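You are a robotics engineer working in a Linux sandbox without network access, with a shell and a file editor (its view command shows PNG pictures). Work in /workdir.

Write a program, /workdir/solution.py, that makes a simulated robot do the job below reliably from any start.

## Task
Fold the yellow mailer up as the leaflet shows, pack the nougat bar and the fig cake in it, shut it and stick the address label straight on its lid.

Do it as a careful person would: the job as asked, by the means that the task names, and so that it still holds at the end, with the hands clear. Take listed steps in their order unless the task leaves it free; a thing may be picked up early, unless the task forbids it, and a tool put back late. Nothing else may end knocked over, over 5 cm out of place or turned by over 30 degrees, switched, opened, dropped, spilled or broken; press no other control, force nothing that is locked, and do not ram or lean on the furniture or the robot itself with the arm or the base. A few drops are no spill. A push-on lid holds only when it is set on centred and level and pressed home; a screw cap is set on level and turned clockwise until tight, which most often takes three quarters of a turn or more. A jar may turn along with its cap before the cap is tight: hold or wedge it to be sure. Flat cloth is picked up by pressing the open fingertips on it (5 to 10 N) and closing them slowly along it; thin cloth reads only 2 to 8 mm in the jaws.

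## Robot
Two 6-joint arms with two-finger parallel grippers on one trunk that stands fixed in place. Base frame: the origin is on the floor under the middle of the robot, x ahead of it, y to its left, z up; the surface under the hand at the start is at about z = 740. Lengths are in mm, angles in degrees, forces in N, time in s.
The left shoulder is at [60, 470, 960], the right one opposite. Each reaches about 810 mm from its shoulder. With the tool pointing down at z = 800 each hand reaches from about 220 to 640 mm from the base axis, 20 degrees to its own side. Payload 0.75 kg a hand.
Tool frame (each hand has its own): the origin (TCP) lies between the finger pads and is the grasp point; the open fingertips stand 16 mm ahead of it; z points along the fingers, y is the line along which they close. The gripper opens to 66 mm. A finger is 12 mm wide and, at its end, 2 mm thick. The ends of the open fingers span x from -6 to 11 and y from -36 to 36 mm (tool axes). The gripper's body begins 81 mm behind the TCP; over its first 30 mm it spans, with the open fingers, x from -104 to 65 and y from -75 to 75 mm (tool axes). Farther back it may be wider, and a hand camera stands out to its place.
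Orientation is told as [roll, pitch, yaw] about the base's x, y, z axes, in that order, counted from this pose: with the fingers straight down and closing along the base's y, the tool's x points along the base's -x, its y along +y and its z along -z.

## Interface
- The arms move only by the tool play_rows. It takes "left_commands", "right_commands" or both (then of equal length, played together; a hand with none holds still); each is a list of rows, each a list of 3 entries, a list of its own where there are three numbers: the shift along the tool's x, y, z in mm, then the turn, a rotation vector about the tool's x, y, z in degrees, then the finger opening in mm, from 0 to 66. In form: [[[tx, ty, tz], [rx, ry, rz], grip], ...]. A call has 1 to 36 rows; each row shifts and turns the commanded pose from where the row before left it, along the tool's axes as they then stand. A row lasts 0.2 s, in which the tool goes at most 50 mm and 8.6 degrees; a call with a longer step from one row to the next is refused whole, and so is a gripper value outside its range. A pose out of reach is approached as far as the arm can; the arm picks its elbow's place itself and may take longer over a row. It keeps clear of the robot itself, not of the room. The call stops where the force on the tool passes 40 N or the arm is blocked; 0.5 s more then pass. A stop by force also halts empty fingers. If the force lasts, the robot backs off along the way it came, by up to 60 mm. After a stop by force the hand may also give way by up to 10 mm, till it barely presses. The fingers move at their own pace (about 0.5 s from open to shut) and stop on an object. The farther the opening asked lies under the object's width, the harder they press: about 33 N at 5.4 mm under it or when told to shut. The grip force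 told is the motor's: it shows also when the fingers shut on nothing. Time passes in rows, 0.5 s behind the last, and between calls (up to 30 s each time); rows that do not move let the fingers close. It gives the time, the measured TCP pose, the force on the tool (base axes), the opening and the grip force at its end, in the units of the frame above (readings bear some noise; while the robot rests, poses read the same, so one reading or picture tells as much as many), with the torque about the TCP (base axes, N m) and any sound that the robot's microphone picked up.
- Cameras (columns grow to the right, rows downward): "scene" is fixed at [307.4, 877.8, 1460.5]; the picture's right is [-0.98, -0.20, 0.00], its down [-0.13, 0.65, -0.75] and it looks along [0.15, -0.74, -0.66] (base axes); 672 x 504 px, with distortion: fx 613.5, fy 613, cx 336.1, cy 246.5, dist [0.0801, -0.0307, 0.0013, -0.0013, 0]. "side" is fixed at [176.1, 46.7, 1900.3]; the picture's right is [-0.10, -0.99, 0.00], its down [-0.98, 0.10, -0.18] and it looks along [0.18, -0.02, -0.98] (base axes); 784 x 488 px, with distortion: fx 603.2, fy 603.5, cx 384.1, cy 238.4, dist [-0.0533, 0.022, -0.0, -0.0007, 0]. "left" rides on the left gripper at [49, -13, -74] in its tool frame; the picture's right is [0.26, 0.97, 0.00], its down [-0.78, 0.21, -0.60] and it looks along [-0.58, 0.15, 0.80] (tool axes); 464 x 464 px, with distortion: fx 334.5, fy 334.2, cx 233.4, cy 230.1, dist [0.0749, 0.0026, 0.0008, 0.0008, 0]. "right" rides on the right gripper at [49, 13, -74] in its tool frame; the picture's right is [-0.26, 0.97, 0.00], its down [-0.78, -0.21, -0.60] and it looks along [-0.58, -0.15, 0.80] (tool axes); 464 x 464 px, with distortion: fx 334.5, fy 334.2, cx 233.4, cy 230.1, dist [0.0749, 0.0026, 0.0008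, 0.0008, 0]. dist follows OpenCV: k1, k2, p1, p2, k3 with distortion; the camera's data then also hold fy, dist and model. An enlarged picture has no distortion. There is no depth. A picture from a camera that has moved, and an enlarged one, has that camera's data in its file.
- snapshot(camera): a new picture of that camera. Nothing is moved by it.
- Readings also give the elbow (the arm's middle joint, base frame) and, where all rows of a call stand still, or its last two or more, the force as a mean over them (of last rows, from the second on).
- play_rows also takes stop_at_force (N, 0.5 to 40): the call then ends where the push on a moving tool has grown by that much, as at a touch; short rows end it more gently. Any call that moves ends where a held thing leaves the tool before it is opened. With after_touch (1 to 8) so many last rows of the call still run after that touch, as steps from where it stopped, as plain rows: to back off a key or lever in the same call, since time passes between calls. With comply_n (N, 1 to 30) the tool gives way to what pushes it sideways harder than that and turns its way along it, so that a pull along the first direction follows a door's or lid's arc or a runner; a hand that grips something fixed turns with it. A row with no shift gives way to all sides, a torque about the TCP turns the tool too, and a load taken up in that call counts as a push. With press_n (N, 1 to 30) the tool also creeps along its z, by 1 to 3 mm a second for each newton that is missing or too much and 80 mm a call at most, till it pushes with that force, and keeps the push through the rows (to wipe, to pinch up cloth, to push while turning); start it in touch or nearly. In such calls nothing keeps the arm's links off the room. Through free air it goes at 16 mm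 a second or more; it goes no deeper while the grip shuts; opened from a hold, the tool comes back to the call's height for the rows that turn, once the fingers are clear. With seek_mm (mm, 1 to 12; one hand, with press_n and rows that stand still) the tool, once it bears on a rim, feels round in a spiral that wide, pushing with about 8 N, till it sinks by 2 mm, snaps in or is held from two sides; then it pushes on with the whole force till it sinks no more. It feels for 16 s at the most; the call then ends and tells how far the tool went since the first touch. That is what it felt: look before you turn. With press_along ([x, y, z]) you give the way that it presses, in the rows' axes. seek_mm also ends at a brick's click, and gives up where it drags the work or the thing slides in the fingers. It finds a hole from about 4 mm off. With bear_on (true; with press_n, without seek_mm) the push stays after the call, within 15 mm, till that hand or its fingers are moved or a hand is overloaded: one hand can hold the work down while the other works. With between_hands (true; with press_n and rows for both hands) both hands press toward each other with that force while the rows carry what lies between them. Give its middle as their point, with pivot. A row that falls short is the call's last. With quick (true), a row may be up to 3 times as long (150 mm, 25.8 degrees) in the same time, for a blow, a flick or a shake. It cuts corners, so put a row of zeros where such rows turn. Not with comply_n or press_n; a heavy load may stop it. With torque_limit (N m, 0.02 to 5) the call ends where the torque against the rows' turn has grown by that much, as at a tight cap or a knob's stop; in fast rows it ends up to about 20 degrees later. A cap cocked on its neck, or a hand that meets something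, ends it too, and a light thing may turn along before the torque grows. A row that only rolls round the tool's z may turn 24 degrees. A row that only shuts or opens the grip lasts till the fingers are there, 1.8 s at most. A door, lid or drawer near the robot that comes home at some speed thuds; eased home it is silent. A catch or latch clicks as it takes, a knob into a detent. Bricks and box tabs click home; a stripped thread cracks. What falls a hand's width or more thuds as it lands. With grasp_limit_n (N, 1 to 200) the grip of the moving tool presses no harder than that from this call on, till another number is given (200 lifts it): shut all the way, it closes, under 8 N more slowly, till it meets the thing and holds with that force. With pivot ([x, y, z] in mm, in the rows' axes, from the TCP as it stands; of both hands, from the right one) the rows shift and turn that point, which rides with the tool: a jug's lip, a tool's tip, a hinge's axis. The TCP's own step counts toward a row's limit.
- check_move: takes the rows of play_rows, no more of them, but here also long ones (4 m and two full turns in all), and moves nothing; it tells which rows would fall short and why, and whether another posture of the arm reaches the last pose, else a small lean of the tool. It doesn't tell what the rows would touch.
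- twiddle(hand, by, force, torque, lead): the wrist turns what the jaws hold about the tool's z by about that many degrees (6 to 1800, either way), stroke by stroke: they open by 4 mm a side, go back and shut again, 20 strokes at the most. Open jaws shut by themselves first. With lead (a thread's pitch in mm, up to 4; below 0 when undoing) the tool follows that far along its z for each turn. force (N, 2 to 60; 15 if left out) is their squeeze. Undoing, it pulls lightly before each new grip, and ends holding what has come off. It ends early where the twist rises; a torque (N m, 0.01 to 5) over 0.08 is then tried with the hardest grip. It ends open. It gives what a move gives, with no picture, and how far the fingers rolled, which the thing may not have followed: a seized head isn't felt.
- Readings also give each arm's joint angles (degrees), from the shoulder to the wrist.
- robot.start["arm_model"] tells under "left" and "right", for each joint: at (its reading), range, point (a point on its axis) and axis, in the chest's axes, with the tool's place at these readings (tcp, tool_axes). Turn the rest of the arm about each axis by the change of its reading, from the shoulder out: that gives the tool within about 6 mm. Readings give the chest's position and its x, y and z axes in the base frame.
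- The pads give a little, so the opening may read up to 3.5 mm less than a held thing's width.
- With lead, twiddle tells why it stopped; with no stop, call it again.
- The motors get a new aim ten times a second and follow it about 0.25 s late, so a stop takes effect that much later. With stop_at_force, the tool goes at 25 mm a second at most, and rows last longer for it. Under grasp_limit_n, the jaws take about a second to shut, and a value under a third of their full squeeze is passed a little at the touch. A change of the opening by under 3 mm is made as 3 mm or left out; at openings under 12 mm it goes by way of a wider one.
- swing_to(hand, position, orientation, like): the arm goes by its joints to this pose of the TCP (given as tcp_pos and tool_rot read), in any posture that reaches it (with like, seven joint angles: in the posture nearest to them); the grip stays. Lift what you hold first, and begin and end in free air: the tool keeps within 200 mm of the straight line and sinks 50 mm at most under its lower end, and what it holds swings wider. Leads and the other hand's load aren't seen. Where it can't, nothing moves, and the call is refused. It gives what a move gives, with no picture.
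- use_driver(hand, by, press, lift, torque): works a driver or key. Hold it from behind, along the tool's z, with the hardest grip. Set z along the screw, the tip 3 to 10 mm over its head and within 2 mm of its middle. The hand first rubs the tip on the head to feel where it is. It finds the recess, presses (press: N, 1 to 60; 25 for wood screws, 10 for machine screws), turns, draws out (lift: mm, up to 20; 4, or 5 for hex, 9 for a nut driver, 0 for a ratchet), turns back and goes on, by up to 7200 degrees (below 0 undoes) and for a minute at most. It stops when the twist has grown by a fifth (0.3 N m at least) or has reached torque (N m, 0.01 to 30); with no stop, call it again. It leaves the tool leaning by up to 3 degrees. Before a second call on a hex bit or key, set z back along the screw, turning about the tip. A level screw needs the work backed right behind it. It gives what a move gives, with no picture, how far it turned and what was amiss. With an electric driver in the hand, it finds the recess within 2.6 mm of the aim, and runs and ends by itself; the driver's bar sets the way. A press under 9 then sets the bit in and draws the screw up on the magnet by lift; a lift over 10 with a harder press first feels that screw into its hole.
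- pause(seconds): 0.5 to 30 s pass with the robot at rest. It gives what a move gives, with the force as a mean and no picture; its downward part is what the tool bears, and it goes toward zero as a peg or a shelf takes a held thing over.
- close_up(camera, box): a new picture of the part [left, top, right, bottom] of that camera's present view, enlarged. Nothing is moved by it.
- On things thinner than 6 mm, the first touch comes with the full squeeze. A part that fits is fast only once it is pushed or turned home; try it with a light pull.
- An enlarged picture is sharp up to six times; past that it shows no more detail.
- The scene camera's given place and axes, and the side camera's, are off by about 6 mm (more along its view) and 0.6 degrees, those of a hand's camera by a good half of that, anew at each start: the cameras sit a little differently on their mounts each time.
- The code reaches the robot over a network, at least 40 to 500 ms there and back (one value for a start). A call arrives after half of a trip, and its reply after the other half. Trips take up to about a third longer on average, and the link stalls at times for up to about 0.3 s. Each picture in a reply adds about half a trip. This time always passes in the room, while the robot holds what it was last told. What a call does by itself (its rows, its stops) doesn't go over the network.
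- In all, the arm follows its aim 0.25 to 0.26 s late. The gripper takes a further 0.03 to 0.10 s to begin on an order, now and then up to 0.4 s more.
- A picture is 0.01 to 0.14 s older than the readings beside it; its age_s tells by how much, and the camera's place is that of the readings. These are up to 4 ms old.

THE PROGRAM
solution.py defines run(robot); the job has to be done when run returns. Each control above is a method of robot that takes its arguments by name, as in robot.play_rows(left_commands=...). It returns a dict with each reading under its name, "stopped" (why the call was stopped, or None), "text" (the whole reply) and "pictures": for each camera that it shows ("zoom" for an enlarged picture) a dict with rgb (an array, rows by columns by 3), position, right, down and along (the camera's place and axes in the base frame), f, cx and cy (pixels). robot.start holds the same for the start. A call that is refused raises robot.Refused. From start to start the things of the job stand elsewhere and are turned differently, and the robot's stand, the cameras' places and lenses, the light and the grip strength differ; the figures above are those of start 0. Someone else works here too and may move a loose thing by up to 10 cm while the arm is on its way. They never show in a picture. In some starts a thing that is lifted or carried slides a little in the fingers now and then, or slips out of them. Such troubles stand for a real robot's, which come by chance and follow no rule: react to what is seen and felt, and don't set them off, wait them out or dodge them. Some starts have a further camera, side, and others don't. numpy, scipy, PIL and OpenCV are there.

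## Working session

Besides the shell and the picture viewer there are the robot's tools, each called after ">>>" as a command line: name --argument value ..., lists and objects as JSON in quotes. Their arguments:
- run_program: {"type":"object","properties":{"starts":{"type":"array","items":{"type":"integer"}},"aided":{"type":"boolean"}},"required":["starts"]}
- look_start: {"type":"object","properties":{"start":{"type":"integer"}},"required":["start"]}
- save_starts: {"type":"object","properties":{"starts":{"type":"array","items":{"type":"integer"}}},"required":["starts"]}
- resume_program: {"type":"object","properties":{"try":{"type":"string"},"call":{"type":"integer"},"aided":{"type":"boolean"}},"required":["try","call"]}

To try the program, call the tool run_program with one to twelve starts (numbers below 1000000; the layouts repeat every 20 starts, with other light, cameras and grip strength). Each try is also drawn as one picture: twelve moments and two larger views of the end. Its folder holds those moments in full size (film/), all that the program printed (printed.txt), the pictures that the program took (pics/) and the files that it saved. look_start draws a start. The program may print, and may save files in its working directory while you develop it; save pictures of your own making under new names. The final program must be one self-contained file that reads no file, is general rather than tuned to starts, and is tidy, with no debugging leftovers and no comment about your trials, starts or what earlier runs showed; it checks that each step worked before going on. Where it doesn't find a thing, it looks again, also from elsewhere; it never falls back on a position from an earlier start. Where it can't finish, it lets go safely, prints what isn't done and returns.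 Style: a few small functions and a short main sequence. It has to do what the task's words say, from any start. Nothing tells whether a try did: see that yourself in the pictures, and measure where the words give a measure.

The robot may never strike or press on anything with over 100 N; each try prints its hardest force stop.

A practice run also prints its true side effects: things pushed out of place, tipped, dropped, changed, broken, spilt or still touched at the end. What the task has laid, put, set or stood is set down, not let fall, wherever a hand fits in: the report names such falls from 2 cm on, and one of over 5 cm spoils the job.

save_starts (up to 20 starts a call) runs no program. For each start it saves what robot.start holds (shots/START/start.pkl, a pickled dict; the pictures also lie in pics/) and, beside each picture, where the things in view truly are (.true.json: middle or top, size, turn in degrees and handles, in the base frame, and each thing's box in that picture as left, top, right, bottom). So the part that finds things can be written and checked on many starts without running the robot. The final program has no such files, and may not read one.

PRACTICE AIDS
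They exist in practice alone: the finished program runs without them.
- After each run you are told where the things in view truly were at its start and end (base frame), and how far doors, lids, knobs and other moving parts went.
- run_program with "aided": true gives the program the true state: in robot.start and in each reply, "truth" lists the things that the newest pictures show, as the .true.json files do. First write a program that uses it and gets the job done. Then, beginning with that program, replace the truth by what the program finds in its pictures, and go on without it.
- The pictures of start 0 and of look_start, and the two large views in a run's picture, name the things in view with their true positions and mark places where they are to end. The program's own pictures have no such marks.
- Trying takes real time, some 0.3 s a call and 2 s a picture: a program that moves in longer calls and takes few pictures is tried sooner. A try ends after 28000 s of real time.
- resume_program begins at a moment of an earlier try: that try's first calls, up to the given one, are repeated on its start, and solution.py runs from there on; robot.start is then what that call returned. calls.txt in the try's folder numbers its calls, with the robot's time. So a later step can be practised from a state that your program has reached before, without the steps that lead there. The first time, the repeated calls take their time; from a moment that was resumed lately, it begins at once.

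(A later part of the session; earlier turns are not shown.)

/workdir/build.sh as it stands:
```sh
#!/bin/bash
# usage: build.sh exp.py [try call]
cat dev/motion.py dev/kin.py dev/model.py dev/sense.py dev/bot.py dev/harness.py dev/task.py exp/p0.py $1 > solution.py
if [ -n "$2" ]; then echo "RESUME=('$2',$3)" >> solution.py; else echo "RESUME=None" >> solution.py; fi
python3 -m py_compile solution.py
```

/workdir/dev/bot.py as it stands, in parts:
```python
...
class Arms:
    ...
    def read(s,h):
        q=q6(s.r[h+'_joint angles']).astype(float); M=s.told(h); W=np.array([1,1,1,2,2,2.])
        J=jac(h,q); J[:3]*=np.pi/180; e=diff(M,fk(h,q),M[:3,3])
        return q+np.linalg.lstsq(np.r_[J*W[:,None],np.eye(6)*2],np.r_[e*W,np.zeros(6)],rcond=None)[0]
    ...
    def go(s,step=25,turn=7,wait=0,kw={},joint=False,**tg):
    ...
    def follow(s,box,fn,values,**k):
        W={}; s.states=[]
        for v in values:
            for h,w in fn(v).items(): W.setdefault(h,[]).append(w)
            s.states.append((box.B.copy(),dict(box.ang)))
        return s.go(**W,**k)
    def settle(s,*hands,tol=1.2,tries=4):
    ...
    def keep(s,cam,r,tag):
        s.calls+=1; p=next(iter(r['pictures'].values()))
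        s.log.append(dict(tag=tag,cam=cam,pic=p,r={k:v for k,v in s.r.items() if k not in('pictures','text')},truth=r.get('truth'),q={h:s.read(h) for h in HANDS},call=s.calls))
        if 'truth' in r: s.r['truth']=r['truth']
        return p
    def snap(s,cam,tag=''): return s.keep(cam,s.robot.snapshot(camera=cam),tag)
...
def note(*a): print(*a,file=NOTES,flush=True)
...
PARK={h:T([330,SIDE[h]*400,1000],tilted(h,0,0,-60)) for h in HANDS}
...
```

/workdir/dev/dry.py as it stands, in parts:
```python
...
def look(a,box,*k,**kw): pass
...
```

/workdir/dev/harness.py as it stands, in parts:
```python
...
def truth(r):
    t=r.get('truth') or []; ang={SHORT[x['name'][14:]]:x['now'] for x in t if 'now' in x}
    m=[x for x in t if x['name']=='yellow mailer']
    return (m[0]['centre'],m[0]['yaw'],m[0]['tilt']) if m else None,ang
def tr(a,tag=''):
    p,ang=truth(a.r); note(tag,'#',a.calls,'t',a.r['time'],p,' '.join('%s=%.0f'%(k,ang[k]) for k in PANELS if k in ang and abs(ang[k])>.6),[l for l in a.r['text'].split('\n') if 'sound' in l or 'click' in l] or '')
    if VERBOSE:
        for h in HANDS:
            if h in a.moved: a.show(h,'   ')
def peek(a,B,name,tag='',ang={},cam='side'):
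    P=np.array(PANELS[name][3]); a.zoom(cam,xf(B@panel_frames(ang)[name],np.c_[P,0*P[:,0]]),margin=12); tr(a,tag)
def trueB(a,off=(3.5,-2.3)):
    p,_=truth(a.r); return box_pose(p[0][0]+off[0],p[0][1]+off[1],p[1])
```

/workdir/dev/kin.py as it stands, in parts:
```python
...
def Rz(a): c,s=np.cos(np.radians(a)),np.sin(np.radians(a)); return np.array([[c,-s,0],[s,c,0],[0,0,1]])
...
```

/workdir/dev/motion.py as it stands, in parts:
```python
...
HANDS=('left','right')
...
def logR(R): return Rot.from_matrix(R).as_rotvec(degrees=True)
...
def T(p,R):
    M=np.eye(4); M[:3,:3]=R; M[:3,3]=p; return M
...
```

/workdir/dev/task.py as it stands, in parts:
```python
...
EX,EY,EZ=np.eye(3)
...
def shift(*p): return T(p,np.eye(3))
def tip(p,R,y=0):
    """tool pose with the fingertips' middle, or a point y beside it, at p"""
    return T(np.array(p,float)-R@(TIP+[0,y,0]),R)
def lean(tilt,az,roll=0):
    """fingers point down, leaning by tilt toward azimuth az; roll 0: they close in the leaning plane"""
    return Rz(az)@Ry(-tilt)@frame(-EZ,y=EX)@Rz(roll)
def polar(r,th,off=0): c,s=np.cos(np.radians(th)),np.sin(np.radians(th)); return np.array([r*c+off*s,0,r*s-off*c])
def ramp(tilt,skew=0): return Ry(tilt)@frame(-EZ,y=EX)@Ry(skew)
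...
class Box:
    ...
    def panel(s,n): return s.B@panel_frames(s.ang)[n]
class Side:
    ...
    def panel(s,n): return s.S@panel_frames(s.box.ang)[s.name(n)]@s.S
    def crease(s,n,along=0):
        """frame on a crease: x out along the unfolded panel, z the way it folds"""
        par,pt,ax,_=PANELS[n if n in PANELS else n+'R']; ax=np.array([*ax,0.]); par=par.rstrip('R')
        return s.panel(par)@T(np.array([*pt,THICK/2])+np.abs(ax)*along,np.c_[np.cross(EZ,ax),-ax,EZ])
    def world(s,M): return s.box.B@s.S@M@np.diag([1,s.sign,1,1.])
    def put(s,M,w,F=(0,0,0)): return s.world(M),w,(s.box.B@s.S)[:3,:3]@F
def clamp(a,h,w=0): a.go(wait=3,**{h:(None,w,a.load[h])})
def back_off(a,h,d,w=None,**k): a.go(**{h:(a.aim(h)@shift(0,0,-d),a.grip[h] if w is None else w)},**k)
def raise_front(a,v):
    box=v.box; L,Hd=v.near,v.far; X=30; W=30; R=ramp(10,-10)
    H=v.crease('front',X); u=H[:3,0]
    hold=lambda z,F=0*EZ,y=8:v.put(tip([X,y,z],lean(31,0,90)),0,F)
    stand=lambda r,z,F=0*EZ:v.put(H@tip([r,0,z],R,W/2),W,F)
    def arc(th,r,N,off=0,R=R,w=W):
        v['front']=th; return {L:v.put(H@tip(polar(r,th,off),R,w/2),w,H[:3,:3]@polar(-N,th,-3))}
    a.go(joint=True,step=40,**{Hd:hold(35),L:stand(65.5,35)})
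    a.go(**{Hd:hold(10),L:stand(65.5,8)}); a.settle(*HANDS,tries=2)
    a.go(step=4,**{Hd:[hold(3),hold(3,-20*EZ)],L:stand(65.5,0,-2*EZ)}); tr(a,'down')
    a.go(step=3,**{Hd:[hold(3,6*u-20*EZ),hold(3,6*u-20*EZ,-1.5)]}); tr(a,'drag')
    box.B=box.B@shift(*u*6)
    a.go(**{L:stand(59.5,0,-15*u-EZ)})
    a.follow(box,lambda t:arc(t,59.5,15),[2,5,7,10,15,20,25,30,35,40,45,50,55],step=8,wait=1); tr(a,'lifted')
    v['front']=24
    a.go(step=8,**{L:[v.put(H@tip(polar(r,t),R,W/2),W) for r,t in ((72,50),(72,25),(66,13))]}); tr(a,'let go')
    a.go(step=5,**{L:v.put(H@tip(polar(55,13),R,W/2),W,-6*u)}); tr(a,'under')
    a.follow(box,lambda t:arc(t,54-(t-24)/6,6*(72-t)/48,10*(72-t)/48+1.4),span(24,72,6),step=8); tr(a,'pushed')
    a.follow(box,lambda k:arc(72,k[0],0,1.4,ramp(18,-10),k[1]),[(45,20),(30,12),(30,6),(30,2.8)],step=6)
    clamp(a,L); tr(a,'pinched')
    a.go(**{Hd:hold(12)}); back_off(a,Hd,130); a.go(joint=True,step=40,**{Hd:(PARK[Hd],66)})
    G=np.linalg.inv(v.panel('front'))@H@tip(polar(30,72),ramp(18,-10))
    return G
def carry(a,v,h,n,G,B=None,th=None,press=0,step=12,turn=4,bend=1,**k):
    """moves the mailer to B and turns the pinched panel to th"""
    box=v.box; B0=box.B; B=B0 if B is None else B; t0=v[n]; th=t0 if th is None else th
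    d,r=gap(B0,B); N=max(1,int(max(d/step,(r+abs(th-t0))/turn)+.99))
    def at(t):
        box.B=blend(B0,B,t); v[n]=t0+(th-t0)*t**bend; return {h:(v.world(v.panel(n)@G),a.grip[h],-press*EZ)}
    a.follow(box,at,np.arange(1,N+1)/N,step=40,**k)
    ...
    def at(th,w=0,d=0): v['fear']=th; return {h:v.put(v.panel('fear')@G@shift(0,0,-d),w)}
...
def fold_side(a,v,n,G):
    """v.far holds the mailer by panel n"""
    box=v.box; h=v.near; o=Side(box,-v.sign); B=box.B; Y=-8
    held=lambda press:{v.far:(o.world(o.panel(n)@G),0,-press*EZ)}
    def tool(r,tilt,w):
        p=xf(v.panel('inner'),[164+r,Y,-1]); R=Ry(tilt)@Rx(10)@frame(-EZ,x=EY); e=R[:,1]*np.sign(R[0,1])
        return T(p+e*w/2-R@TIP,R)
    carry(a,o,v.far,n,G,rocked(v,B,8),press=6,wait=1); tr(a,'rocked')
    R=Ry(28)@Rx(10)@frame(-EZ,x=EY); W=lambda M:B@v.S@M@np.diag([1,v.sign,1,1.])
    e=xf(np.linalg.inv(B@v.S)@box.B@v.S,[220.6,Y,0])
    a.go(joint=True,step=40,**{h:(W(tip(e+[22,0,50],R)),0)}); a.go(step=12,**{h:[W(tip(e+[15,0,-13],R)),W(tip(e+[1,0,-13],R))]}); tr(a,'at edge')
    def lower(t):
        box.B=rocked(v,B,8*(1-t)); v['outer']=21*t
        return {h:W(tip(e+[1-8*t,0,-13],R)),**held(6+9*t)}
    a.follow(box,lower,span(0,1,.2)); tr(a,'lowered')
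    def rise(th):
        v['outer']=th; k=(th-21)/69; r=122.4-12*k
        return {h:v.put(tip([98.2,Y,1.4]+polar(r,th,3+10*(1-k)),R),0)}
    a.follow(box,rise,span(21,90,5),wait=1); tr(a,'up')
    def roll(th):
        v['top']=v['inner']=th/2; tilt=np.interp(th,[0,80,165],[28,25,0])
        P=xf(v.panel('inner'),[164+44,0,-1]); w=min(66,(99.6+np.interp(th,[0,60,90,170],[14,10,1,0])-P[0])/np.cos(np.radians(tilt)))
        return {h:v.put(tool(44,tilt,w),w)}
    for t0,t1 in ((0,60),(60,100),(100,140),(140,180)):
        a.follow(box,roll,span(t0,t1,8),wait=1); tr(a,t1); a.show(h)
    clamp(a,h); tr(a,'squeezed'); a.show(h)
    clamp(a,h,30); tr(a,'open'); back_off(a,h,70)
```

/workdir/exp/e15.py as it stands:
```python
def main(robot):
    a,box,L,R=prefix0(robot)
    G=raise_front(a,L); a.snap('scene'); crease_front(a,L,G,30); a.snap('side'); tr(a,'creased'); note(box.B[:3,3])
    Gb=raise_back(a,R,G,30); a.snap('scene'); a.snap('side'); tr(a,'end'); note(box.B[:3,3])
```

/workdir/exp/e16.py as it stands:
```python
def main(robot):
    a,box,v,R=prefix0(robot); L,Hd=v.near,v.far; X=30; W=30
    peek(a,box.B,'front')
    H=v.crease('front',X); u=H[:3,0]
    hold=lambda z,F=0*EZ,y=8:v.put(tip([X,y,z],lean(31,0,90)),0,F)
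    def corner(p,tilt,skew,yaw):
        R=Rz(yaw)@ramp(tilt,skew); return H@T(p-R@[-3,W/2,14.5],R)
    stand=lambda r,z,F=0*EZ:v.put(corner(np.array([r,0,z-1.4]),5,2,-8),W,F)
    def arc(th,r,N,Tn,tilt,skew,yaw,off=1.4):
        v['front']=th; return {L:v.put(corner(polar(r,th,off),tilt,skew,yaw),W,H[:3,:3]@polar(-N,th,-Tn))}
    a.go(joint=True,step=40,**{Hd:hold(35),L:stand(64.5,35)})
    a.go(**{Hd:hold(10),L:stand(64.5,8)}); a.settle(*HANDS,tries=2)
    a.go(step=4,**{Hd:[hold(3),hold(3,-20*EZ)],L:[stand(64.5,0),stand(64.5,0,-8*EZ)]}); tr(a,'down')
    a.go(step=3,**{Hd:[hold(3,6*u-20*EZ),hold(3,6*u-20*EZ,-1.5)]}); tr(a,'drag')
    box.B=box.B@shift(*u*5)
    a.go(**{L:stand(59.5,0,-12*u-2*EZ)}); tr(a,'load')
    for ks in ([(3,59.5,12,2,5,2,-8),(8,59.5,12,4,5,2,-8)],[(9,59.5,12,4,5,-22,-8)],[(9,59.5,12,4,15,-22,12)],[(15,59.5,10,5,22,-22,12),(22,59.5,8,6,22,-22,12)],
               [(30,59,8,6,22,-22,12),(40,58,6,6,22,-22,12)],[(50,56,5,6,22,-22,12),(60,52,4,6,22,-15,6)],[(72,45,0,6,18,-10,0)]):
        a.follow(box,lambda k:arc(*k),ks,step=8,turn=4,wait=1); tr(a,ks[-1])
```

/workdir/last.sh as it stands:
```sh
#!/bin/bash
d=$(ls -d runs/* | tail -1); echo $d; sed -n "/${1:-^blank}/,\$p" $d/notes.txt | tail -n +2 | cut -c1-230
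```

```bash
cd /workdir; ./last.sh ^down
```

```text
runs/027_start11
    l # 55 aim [316.6  70.6 755.8] err [ 2.1 -2.8  0.1] rot [-0.3 -0.3 -0.2] F [-3.4  8.7 15.1] w 29.9
    r # 55 aim [433.2  46.3 754.1] err [0.8 0.5 2.4] rot [ 0.  -0.2  0.4] F [-4.7 -8.2 29.7] w 0.0
drag # 56 t 118.2 ([418.0, 28.0, 741.0], -95.0, 0)  
    r # 56 aim [423.8  47.1 754.1] err [ 6.6 -1.9  2.8] rot [ 0.1 -0.5  0. ] F [18.2  8.2 14.1] w 0.0
load # 57 t 119.5 ([417.0, 28.0, 741.0], -95.0, 0)  
    l # 57 aim [316.6  70.6 755.8] err [ 3.2 -2.9  0.3] rot [-0.3 -0.5 -0.6] F [-15.9   8.5   4.4] w 31.3
(8, 59.5, 12, 4, 5, 2, -8) # 58 t 120.8 ([417.0, 28.0, 741.0], -95.0, 0) front=8 
    l # 58 aim [317.   70.5 764.1] err [ 3.5 -2.7 -0.3] rot [-0.2 -0.5 -0.4] F [-8.4 -5.9 -8.7] w 31.6
(9, 59.5, 12, 4, 5, -22, -8) # 59 t 122.8 ([417.0, 28.0, 741.0], -95.0, 0)  
    l # 59 aim [317.   76.2 762.9] err [20.5  2.7  9.2] rot [-1.3 -2.1  1.5] F [ 6.  -8.8 -5.9] w 29.9
(9, 59.5, 12, 4, 15, -22, 12) # 60 t 124.9 ([416.0, 28.0, 741.0], -95.0, 0)  
    l # 60 aim [316.8  71.9 765.1] err [21.2  2.7  9.5] rot [-1.2 -2.1  1.8] F [ 5.8 -8.7 -5.4] w 29.9
(22, 59.5, 8, 6, 22, -22, 12) # 61 t 126.4 ([416.0, 28.0, 741.0], -95.0, 0)  
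    l # 61 aim [318.2  72.2 779.4] err [16.5 -0.2 10.4] rot [-1.1 -1.7  1.1] F [ 3.4 -5.9 -7.2] w 29.9
(40, 58, 6, 6, 22, -22, 12) # 62 t 128.1 ([416.0, 28.0, 741.0], -95.0, 0)  
    l # 62 aim [328.5  71.3 794.7] err [14.9  2.8  7.1] rot [-0.8 -1.4  1.2] F [-0.3  0.3 -6.7] w 29.9
(60, 52, 4, 6, 22, -15, 6) # 63 t 129.9 ([416.0, 28.0, 741.0], -95.0, 0)  
    l # 63 aim [345.3  69.4 803.6] err [10.5  4.6  2.1] rot [ 0.1 -0.6  0.7] F [-5.4  8.6  2.2] w 29.9
(72, 45, 0, 6, 18, -10, 0) # 64 t 131.4 ([416.0, 28.0, 741.0], -95.0, 0)  
    l # 64 aim [357.6  68.1 801.5] err [9.5 2.5 4.6] rot [ 0.  -1.   0.2] F [-6.8  8.9  2.4] w 29.9
```

```bash
cd /workdir; python3 - <<'E'
s=open('exp/e16.py').read()
i=s.index("    a.go(**{L:stand(59.5,0,-12")
s=s[:i]+'''    a.go(**{L:stand(59.5,0,-18*u-2*EZ)}); tr(a,'load'); N=18
    for ks in ([(3,59.5,N,1,5,2,-8),(6,59.5,N,2,5,2,-8)],[(6,59.5,N,1,5,-6,-8)],[(6,59.5,N,1,5,-14,-8)],[(6,59.5,N,1,5,-22,-8)],[(6,59.5,N,1,10,-22,2)],[(6,59.5,N,1,15,-22,12)],[(15,59.5,12,4,22,-22,12),(22,59.5,8,6,22,-22,12)],
               [(30,59,8,6,22,-22,12),(40,58,6,6,22,-22,12)],[(50,56,5,6,22,-22,12),(60,52,4,6,22,-15,6)],[(72,45,0,6,18,-10,0)]):
        a.follow(box,lambda k:arc(*k),ks,step=8,turn=4,wait=1); tr(a,ks[-1]); note(a.r['left_gripper_force'])
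        if truth(a.r)[1]['front']<1: break
        if ks[-1][0]<7: a.keep('left',robot.close_up(camera='left',box=[150,200,330,380]),''); peek(a,box.B,'front')
'''
open('exp/e16.py','w').write(s)
E
./build.sh exp/e16.py 027_start11 56
```

```text
(no output)
```

>>> resume_program --try "027_start11" --call 56 --aided true

```text
start 11: the program ran to its end; ended at 139 s after 23 calls; force stops 0; side effects: sweets box is still touched; sweets box front is still touched; picture: runs/028_start11/film.png
truly, at the start (base frame, mm): yellow mailer middle [333.0, -6.0, 741.0], turned -96.0 degrees; nougat bar middle [501.0, 412.0, 748.0], turned 69.0 degrees; yellow mailer inside top [337.0, -7.0, 743.0], turned -96.0 degrees; fig cake middle [291.0, 330.0, 749.0], turned 147.0 degrees; address label middle [477.0, -396.0, 816.0], turned -68.0 degrees; yellow mailer left inner wall middle [353.0, 186.0, 741.0], turned to 0.0 degrees (shut 90.0, open 0.0); yellow mailer left wall top middle [349.0, 154.0, 741.0], turned to 0.0 degrees (shut 90.0, open 0.0); yellow mailer left outer wall middle [346.0, 121.0, 741.0], turned to -0.0 degrees (shut 90.0, open 0.0); yellow mailer left back ear middle [432.0, 105.0, 741.0], turned to 0.0 degrees (shut 90.0, open 0.0); yellow mailer right outer wall middle [319.0, -134.0, 741.0], turned to -0.0 degrees (shut 90.0, open 0.0); yellow mailer right wall top middle [316.0, -166.0, 741.0], turned to 0.0 degrees (shut 90.0, open 0.0); yellow mailer right back ear middle [407.0, -136.0, 741.0], turned to 0.0 degrees (shut 90.0, open 0.0); yellow mailer left front ear middle [258.0, 123.0, 741.0], turned to -0.0 degrees (shut 90.0, open 0.0); yellow mailer right inner wall middle [313.0, -198.0, 741.0], turned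 to 0.0 degrees (shut 90.0, open 0.0); yellow mailer right front ear middle [233.0, -118.0, 741.0], turned to -0.0 degrees (shut 90.0, open 0.0); yellow mailer back wall middle [421.0, -16.0, 741.0], turned to -0.0 degrees (shut 90.0, open 0.0)
truly, at the end (base frame, mm): yellow mailer middle [425.0, 28.0, 741.0], turned -98.0 degrees; nougat bar middle [501.0, 412.0, 748.0], turned 69.0 degrees; yellow mailer inside top [429.0, 28.0, 743.0], turned -98.0 degrees; fig cake middle [291.0, 330.0, 749.0], turned 147.0 degrees; address label middle [477.0, -396.0, 816.0], turned -68.0 degrees; yellow mailer front wall middle [355.0, 38.0, 768.0], turned to 65.5 degrees (shut 90.0, open 0.0); yellow mailer left front ear middle [372.0, 158.0, 767.0], turned to 0.0 degrees (shut 90.0, open 0.0); yellow mailer back wall middle [513.0, 16.0, 742.0], turned to 0.0 degrees (shut 90.0, open 0.0); yellow mailer left outer wall middle [443.0, 155.0, 742.0], turned to 0.1 degrees (shut 90.0, open 0.0); yellow mailer left back ear middle [528.0, 137.0, 742.0], turned to 0.0 degrees (shut 90.0, open 0.0); yellow mailer left wall top middle [447.0, 188.0, 742.0], turned to -0.0 degrees (shut 90.0, open 0.0); yellow mailer right outer wall middle [408.0, -98.0, 742.0], turned to 0.1 degrees (shut 90.0, open 0.0); yellow mailer right front ear middle [339.0, -82.0, 767.0], turned to 0.0 degrees (shut 90.0, open 0.0); yellow mailer right back ear middle [495.0, -103.0, 742.0], turned to 0.1 degrees (shut 90.0, open 0.0); yellow mailer left inner wall middle [451.0, 220.0, 742.0], turned to -0.0 degrees (shut 90.0, open 0.0); yellow mailer right wall top middle [404.0, -131.0, 742.0], turned to 0.0 degrees (shut 90.0, open 0.0)
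truly, parts that move: yellow mailer left inner wall turns from 90 (shut) to 0 (open) degrees: 0 at the start, 0 to 0 on the way, -0 at the end; yellow mailer left wall top turns from 90 (shut) to 0 (open) degrees: 0 at the start, 0 to 0 on the way, -0 at the end; yellow mailer left outer wall turns from 90 (shut) to 0 (open) degrees: -0 at the start, -0 to 0.1 on the way, 0.1 at the end; yellow mailer left back ear turns from 90 (shut) to 0 (open) degrees: 0 at the start, 0 to 0 on the way, 0 at the end; yellow mailer right outer wall turns from 90 (shut) to 0 (open) degrees: -0 at the start, -0 to 0.2 on the way, 0.1 at the end; yellow mailer right wall top turns from 90 (shut) to 0 (open) degrees: 0 at the start, 0 to 0 on the way, 0 at the end; yellow mailer right back ear turns from 90 (shut) to 0 (open) degrees: 0 at the start, 0 to 0.1 on the way, 0.1 at the end; yellow mailer left front ear turns from 90 (shut) to 0 (open) degrees: -0 at the start, -0 to -0 on the way, 0 at the end
```

```bash
cd /workdir; ./last.sh ^drag\\s | awk '!/^ #/' | uniq; ls runs/028*/pics
```

```text
runs/028_start11
    r # 56 aim [423.8  47.1 754.1] err [ 6.6 -1.9  2.8] rot [ 0.1 -0.5  0. ] F [18.2  8.2 14.1] w 0.0
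load # 57 t 122.5 ([416.0, 28.0, 741.0], -95.0, 0)  
    l # 57 aim [316.6  70.6 755.8] err [ 3.6 -3.2  0.3] rot [-0.3 -0.6 -0.6] F [-18.8   4.8   4.1] w 32.3
(6, 59.5, 18, 2, 5, 2, -8) # 58 t 123.7 ([422.0, 29.0, 741.0], -96.0, 0) front=6 
    l # 58 aim [316.8  70.5 762.1] err [ 9.2 -0.3 -0.5] rot [ 0.1 -0.9 -0.7] F [-6.3 -9.8 -8.6] w 32.0
6.4
    l # 60 aim [316.8  70.5 762.1] err [ 9.2 -0.3 -0.5] rot [ 0.1 -0.9 -0.7] F [-6.3 -9.8 -8.6] w 32.0
(6, 59.5, 18, 1, 5, -6, -8) # 61 t 125.4 ([422.0, 29.0, 741.0], -96.0, 0) front=6 
    l # 61 aim [316.7  72.5 761.6] err [9.  0.4 0.4] rot [ 0.1 -1.1 -0.3] F [ -4.9 -13.5  -6.7] w 32.0
5.8
    l # 63 aim [316.7  72.5 761.6] err [9.  0.4 0.4] rot [ 0.1 -1.1 -0.3] F [ -4.9 -13.5  -6.7] w 32.0
(6, 59.5, 18, 1, 5, -14, -8) # 64 t 127.0 ([422.0, 29.0, 741.0], -96.0, 0) front=6 
    l # 64 aim [316.7  74.5 760.8] err [9.1 1.1 0.4] rot [-0.2 -1.1  0.1] F [ -5.4 -13.   -6. ] w 32.0
5.5
    l # 66 aim [316.7  74.5 760.8] err [9.1 1.1 0.4] rot [-0.2 -1.1  0.1] F [ -5.4 -13.   -6. ] w 32.0
(6, 59.5, 18, 1, 5, -22, -8) # 67 t 128.7 ([422.0, 29.0, 741.0], -96.0, 0) front=6 
    l # 67 aim [316.7  76.3 759.8] err [9.  1.3 0.8] rot [-0.3 -1.2  0.2] F [ -4.2 -10.2  -6.8] w 32.0
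5.9
    l # 69 aim [316.7  76.3 759.8] err [9.  1.3 0.8] rot [-0.3 -1.2  0.2] F [ -4.2 -10.2  -6.8] w 32.0
(6, 59.5, 18, 1, 10, -22, 2) # 70 t 130.6 ([423.0, 29.0, 741.0], -97.0, 0) front=6 
    l # 70 aim [316.8  73.9 761. ] err [10.5  2.4  1.4] rot [-0.2 -1.   0.7] F [-4.7 -9.7 -8.4] w 31.6
5.6
    l # 72 aim [316.8  73.9 761. ] err [10.5  2.4  1.4] rot [-0.2 -1.   0.7] F [-4.7 -9.7 -8.4] w 31.6
(6, 59.5, 18, 1, 15, -22, 12) # 73 t 132.5 ([423.0, 29.0, 741.0], -97.0, 0) front=5 
    l # 73 aim [316.5  71.9 762. ] err [8.9 3.  0.4] rot [ 0.  -0.5  1.3] F [-6.6 -7.3 -6.9] w 32.0
6.1
    l # 75 aim [316.5  71.9 762. ] err [8.9 3.  0.4] rot [ 0.  -0.5  1.3] F [-6.6 -7.3 -6.9] w 32.0
(22, 59.5, 8, 6, 22, -22, 12) # 76 t 134.3 ([425.0, 28.0, 741.0], -98.0, 0) front=20 
    l # 76 aim [318.2  72.2 779.4] err [10.   3.7 -0.5] rot [-0.  -0.5  1. ] F [ -0.7  -3.1 -11.8] w 30.9
3.6
(40, 58, 6, 6, 22, -22, 12) # 77 t 136.0 ([425.0, 28.0, 741.0], -98.0, 0) front=36 
    l # 77 aim [328.5  71.3 794.7] err [ 6.3  3.4 -0.4] rot [ 0.2 -0.5  0.5] F [-6.7  0.9 -9.3] w 30.9
2.3
(60, 52, 4, 6, 22, -15, 6) # 78 t 137.8 ([425.0, 28.0, 741.0], -98.0, 0) front=54 
    l # 78 aim [345.3  69.4 803.6] err [ 3.9  1.5 -0.1] rot [ 0.4 -0.1  0.2] F [-9.6  8.8  3.4] w 30.9
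2.9
(72, 45, 0, 6, 18, -10, 0) # 79 t 139.3 ([425.0, 28.0, 741.0], -98.0, 0) front=66 
    l # 79 aim [357.6  68.1 801.5] err [4.4 1.2 1.8] rot [ 0.3 -0.8 -0.1] F [-9.9 10.5  3.2] w 30.6
2.1
081_zoom.json
081_zoom.png
082_zoom.json
082_zoom.png
085_zoom.json
085_zoom.png
086_zoom.json
086_zoom.png
088_zoom.json
088_zoom.png
089_zoom.json
089_zoom.png
091_zoom.json
091_zoom.png
092_zoom.json
092_zoom.png
094_zoom.json
094_zoom.png
095_zoom.json
095_zoom.png
098_zoom.json
098_zoom.png
099_zoom.json
099_zoom.png
```

```bash
cd /workdir
python3 - <<'E'
s=open('dev/task.py').read()
i=s.index("def raise_front"); j=s.index("def carry")
s=s[:i]+'''def raise_front(a,v):
    box=v.box; L,Hd=v.near,v.far; X=30; W=30
    H=v.crease('front',X); u=H[:3,0]
    hold=lambda z,F=0*EZ,y=8:v.put(tip([X,y,z],lean(31,0,90)),0,F)
    def corner(p,tilt,skew,yaw,w=W):
        R=Rz(yaw)@ramp(tilt,skew); return H@T(p-R@[-3,w/2,14.5],R)
    stand=lambda r,z,F=0*EZ:v.put(corner(np.array([r,0,z-1.4]),5,2,-8),W,F)
    def arc(k):
        th,r,N,Tn,tilt,skew,yaw,w=k; v['front']=th
        return {L:v.put(corner(polar(r,th,1.4),tilt,skew,yaw,w),w,H[:3,:3]@polar(-N,th,-Tn)),Hd:hold(3,(2+.6*N)*u-20*EZ,2)}
    a.go(joint=True,step=40,**{Hd:hold(35),L:stand(64.5,35)})
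    a.go(**{Hd:hold(10),L:stand(64.5,8)}); a.settle(*HANDS,tries=2)
    a.go(step=4,**{Hd:[hold(3),hold(3,-20*EZ)],L:[stand(64.5,0),stand(64.5,0,-8*EZ)]}); tr(a,'down')
    a.go(step=3,**{Hd:[hold(3,6*u-20*EZ),hold(3,6*u-20*EZ,-1.5)]}); tr(a,'drag')
    box.B=box.B@shift(*u*5)
    a.go(**{L:stand(59.5,0,-18*u-2*EZ),Hd:hold(3,13*u-20*EZ,2)}); tr(a,'load')
    a.follow(box,arc,[(3,59.5,18,1,5,2,-8,W),(6,59.5,18,2,5,2,-8,W),(6,59.5,18,1,5,-22,-8,W),(6,59.5,18,1,15,-22,12,W)],step=8,turn=4); tr(a,'rolled')
    a.follow(box,arc,[(15,59.5,12,4,22,-22,12,W),(22,59.5,8,6,22,-22,12,W),(30,59,8,6,22,-22,12,W),(40,58,6,6,22,-22,12,W),(50,56,5,6,22,-22,12,W),(60,52,4,6,22,-15,6,W),(72,45,0,6,18,-10,0,W)],step=8,turn=4); tr(a,'pushed')
    look(a,box)
    a.follow(box,arc,[(72,r,0,4,18,-10,0,w) for r,w in ((45,20),(30,12),(30,6),(30,2.8))],step=6)
    clamp(a,L); tr(a,'pinched')
    a.go(**{Hd:hold(12)}); back_off(a,Hd,130); a.go(joint=True,step=40,**{Hd:(PARK[Hd],66)})
    return held(a,v,L,'front')
def held(a,v,h,n):
    """the hand's pose on the panel that it pinches"""
    look(a,v.box); return np.linalg.inv(v.panel(n))@v.local(a.at(h))
'''+s[j:]
s=s.replace("    def put(s,M,w","    def local(s,M): return np.linalg.inv(s.box.B@s.S)@M@np.diag([1,s.sign,1,1.])\n    def put(s,M,w")
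s=s.replace("    held=lambda press:","    holding=lambda press:").replace("**held(6+9*t)","**holding(6+9*t)")
open('dev/task.py','w').write(s)
open('dev/harness.py','a').write('''def look(a,box,*names):
    a.snap('side'); p,ang=truth(a.r)
    for n in names:
        if n not in ang: peek(a,box.B,n,ang=box.ang); ang.update(truth(a.r)[1])
    if p is None: note('no box'); return
    B=trueB(a); note('look moved',(np.linalg.inv(box.B)@B)[:3,3],logR(box.B[:3,:3].T@B[:3,:3])); box.B=B; box.ang.update(ang)
''')
E
./build.sh exp/e15.py 026_start11 49
```

```text
(no output)
```

>>> resume_program --try "026_start11" --call 49 --aided true

```text
start 11: the program ran to its end; ended at 185 s after 39 calls; force stops 0; side effects: sweets box back is still touched; picture: runs/029_start11/film.png
truly, at the start (base frame, mm): yellow mailer middle [333.0, -6.0, 741.0], turned -96.0 degrees; nougat bar middle [501.0, 412.0, 748.0], turned 69.0 degrees; yellow mailer inside top [337.0, -7.0, 743.0], turned -96.0 degrees; fig cake middle [291.0, 330.0, 749.0], turned 147.0 degrees; address label middle [477.0, -396.0, 816.0], turned -68.0 degrees; yellow mailer left inner wall middle [353.0, 186.0, 741.0], turned to 0.0 degrees (shut 90.0, open 0.0); yellow mailer left wall top middle [349.0, 154.0, 741.0], turned to 0.0 degrees (shut 90.0, open 0.0); yellow mailer left outer wall middle [346.0, 121.0, 741.0], turned to -0.0 degrees (shut 90.0, open 0.0); yellow mailer left back ear middle [432.0, 105.0, 741.0], turned to 0.0 degrees (shut 90.0, open 0.0); yellow mailer right outer wall middle [319.0, -134.0, 741.0], turned to -0.0 degrees (shut 90.0, open 0.0); yellow mailer right wall top middle [316.0, -166.0, 741.0], turned to 0.0 degrees (shut 90.0, open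 0.0); yellow mailer right back ear middle [407.0, -136.0, 741.0], turned to 0.0 degrees (shut 90.0, open 0.0); yellow mailer left front ear middle [258.0, 123.0, 741.0], turned to -0.0 degrees (shut 90.0, open 0.0); yellow mailer right inner wall middle [313.0, -198.0, 741.0], turned to 0.0 degrees (shut 90.0, open 0.0); yellow mailer right front ear middle [233.0, -118.0, 741.0], turned to -0.0 degrees (shut 90.0, open 0.0); yellow mailer back wall middle [421.0, -16.0, 741.0], turned to -0.0 degrees (shut 90.0, open 0.0)
truly, at the end (base frame, mm): yellow mailer middle [337.0, 36.0, 742.0], turned -90.0 degrees; nougat bar middle [501.0, 412.0, 748.0], turned 69.0 degrees; yellow mailer inside top [341.0, 36.0, 743.0], turned -90.0 degrees; fig cake middle [291.0, 330.0, 749.0], turned 147.0 degrees; address label middle [477.0, -396.0, 816.0], turned -68.0 degrees; yellow mailer right back ear middle [424.0, -85.0, 742.0], turned to 0.0 degrees (shut 90.0, open 0.0); yellow mailer right lid wing middle [513.0, -73.0, 742.0], turned to 0.1 degrees (shut 90.0, open 0.0); yellow mailer back wall middle [425.0, 36.0, 741.0], turned to 0.0 degrees (shut 90.0, open 0.0); yellow mailer right outer wall middle [336.0, -92.0, 742.0], turned to 0.0 degrees (shut 90.0, open 0.0); yellow mailer lid middle [512.0, 36.0, 742.0], turned to 0.1 degrees (shut 90.0, open 0.0); yellow mailer right wall top middle [336.0, -125.0, 742.0], turned to 0.1 degrees (shut 90.0, open 0.0); yellow mailer right inner wall middle [336.0, -157.0, 742.0], turned to 0.1 degrees (shut 90.0, open 0.0); yellow mailer tuck flap middle [595.0, 36.0, 742.0], turned to 0.0 degrees (shut 90.0, open 0.0); yellow mailer right front ear middle [263.0, -85.0, 765.0], turned to -1.2 degrees (shut 90.0, open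 0.0); yellow mailer front wall middle [263.0, 36.0, 767.0], turned to 59.3 degrees (shut 90.0, open 0.0); yellow mailer left lid wing middle [513.0, 145.0, 742.0], turned to 0.2 degrees (shut 90.0, open 0.0)
truly, parts that move: yellow mailer left inner wall turns from 90 (shut) to 0 (open) degrees: 0 at the start, 0 to 0 on the way, 0 at the end; yellow mailer left wall top turns from 90 (shut) to 0 (open) degrees: 0 at the start, 0 to 0.1 on the way, 0.1 at the end; yellow mailer left outer wall turns from 90 (shut) to 0 (open) degrees: -0 at the start, -0 to 0.2 on the way, 0 at the end; yellow mailer left back ear turns from 90 (shut) to 0 (open) degrees: 0 at the start, 0 to 0.2 on the way, 0.2 at the end; yellow mailer right outer wall turns from 90 (shut) to 0 (open) degrees: -0 at the start, -0 to 0.2 on the way, 0 at the end; yellow mailer right wall top turns from 90 (shut) to 0 (open) degrees: 0 at the start, 0 to 0.1 on the way, 0.1 at the end; yellow mailer right back ear turns from 90 (shut) to 0 (open) degrees: 0 at the start, 0 to 0.1 on the way, 0 at the end; yellow mailer left front ear turns from 90 (shut) to 0 (open) degrees: -0 at the start, -5.5 to -0 on the way, -1.2 at the end
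```

```bash
cd /workdir; ./last.sh ^drag\\s | awk '!/^ #/' | uniq
```

```text
runs/029_start11
    r # 55 aim [423.8  47.1 754.1] err [ 8.  -2.3  2.7] rot [-0.  -0.5 -0.1] F [18.1  7.7 14.1] w 0.0
load # 56 t 120.0 ([415.0, 29.0, 741.0], -95.0, 0)  
    l # 56 aim [316.6  70.6 755.8] err [ 2.6 -2.3  0.2] rot [ 0.1 -0.4 -0.5] F [-22.3  13.1   5.2] w 32.6
    r # 56 aim [422.3  47.3 754.1] err [ 6.2 -2.1  2.6] rot [ 0.  -0.6  0. ] F [15.2 -0.8 14.8] w 0.0
rolled # 57 t 123.6 ([421.0, 29.0, 741.0], -96.0, 0) front=5 
    l # 57 aim [316.5  71.9 762. ] err [ 6.   2.5 -0.6] rot [ 0.  -0.2  1.2] F [-11.6  -6.2  -6.2] w 32.6
    r # 57 aim [422.3  47.3 754.1] err [-0.2  0.5  2.6] rot [-0.1 -0.2  0.7] F [13.1  0.  16. ] w 0.0
pushed # 58 t 127.3 ([422.0, 29.0, 741.0], -97.0, 0) front=69 
    l # 58 aim [357.6  68.1 801.5] err [4.7 1.6 3. ] rot [ 0.2 -0.9 -0.1] F [-9.  10.7  3.1] w 30.6
    r # 58 aim [422.3  47.3 754.1] err [-0.7  1.1  2.8] rot [-0.2 -0.2  0.7] F [ 4.4  1.2 17.8] w 0.0
look moved [-0.2  7.   0. ] [ 0.  0. -2.]
pinched # 61 t 131.7 ([427.0, 32.0, 741.0], -98.0, 0) front=71 
    l # 61 aim [357.8  70.7 783. ] err [ 3.  -0.2  2.3] rot [ 0.  -0.7 -0.4] F [-2.1 -0.3 -0. ] w 2.0
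look moved [-3.7  5.6  0. ] [ 0.  0. -1.]
90 # 67 t 144.3 ([428.0, 32.0, 741.0], -98.0, 0) front=90 
    l # 67 aim [377.4  68.5 788.4] err [0.3 0.6 0. ] rot [ 0.4 -0.2 -0.4] F [-7.1  9.2 12.4] w 2.0
moved # 68 t 146.6 ([347.0, 35.0, 742.0], -89.0, 0) front=97 
    l # 68 aim [294.1  60.9 787.7] err [ 3.6  2.  -0.8] rot [ 0.4 -0.4 -0.1] F [ 8.2 -8.2 -3.5] w 2.0
over # 69 t 149.7 ([344.0, 34.0, 741.0], -89.0, 0) front=140 fearR=-6 fearL=-6 
    l # 69 aim [323.   60.9 770.3] err [ 1.5  1.9 -0. ] rot [ 0.4  0.1 -0.5] F [-10.8  10.7  14.6] w 2.0
back # 70 t 152.6 ([345.0, 34.0, 742.0], -89.0, 0) front=100 fearR=-1 fearL=-1 
    l # 70 aim [294.1  60.9 787.7] err [ 3.   1.2 -0.9] rot [ 0.4 -0.3  0.1] F [  8.1 -11.1  -1.4] w 1.7
creased # 71 t 152.6 ([345.0, 34.0, 742.0], -89.0, 0) front=100 fearR=-1 fearL=-1 
    l # 71 aim [294.1  60.9 787.7] err [ 3.   1.2 -0.9] rot [ 0.4 -0.3  0.1] F [  8.1 -11.1  -1.4] w 1.7
[345.  30. 740.]
tipped # 72 t 155.8 ([342.0, 35.0, 790.0], -90.0, 11) front=54 back=1 fearR=-1 fearL=-1 
    l # 72 aim [264.9  60.9 843.5] err [ 1.9  2.6 -1. ] rot [ 0.7 -0.5  0.1] F [  3.4 -10.2  -4.8] w 1.7
around # 78 t 165.5 ([341.0, 35.0, 791.0], -90.0, 11) front=53 back=1 lid=1 fearR=-1 fearL=-1 
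    r # 78 aim [432.5 -61.3 854.9] err [3.3 0.6 3. ] rot [ 0.1 -0.3 -0.2] F [ 5.9  3.3 -5.8] w 59.8
shut # 79 t 166.9 ([341.0, 35.0, 791.0], -90.0, 11) front=53 back=1 lid=1 fearR=-1 fearL=-1 
    r # 79 aim [432.5 -61.3 854.9] err [3.1 0.5 3.3] rot [-0.  -0.  -0.2] F [ 6.7  3.9 -3.6] w 0.0
open # 80 t 168.6 ([337.0, 36.0, 742.0], -90.0, 0) front=59 fearR=-1 fearL=-1 
    l # 80 aim [264.9  60.9 843.5] err [1.4 2.9 0.9] rot [ 0.5 -0.6  0. ] F [ 0.9 -1.4 -4.6] w 39.8
alone # 82 t 173.4 ([337.0, 36.0, 742.0], -90.0, 0) front=59 fearR=-1 
    l # 82 aim [ 330.  400. 1000.] err [ 1.1 -1.7  2.3] rot [-0.5 -0.4 -0.2] F [ 8.5 -3.5  0.3] w 39.8
down # 83 t 175.5 ([337.0, 36.0, 742.0], -90.0, 0) front=59 fearR=-1 
    r # 83 aim [423.6 -61.3 808.8] err [-2.2  0.1 -6.3] rot [-0.6  0.7  0.3] F [11.5  5.3 -7.4] w 0.0
90 # 84 t 180.7 ([337.0, 36.0, 742.0], -90.0, 0) front=59 fearR=-1 
    r # 84 aim [459.  -61.3 779.8] err [ -5.5  -2.4 -15.9] rot [-1.5  1.5  0.5] F [1.  0.  3.7] w 0.0
over # 85 t 182.7 ([337.0, 36.0, 742.0], -90.0, 0) front=59 fearR=-1 
    r # 85 aim [445.9 -61.3 777.5] err [ -4.7  -3.1 -15.8] rot [-1.6  1.3  0.3] F [ 8.6  2.8 -7.7] w 0.0
back # 86 t 184.5 ([337.0, 36.0, 742.0], -90.0, 0) front=59 fearR=-1 
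    r # 86 aim [458.3 -61.3 779.8] err [ -7.3  -3.4 -21.6] rot [-1.6  1.6  0.7] F [-8.6 -4.5  5.9] w 0.0
end # 88 t 184.5 ([337.0, 36.0, 742.0], -90.0, 0) front=59 fearR=-1 
    r # 88 aim [458.3 -61.3 779.8] err [ -7.3  -3.4 -21.6] rot [-1.6  1.6  0.7] F [-8.6 -4.5  5.9] w 0.0
[400.  30. 740.]
```

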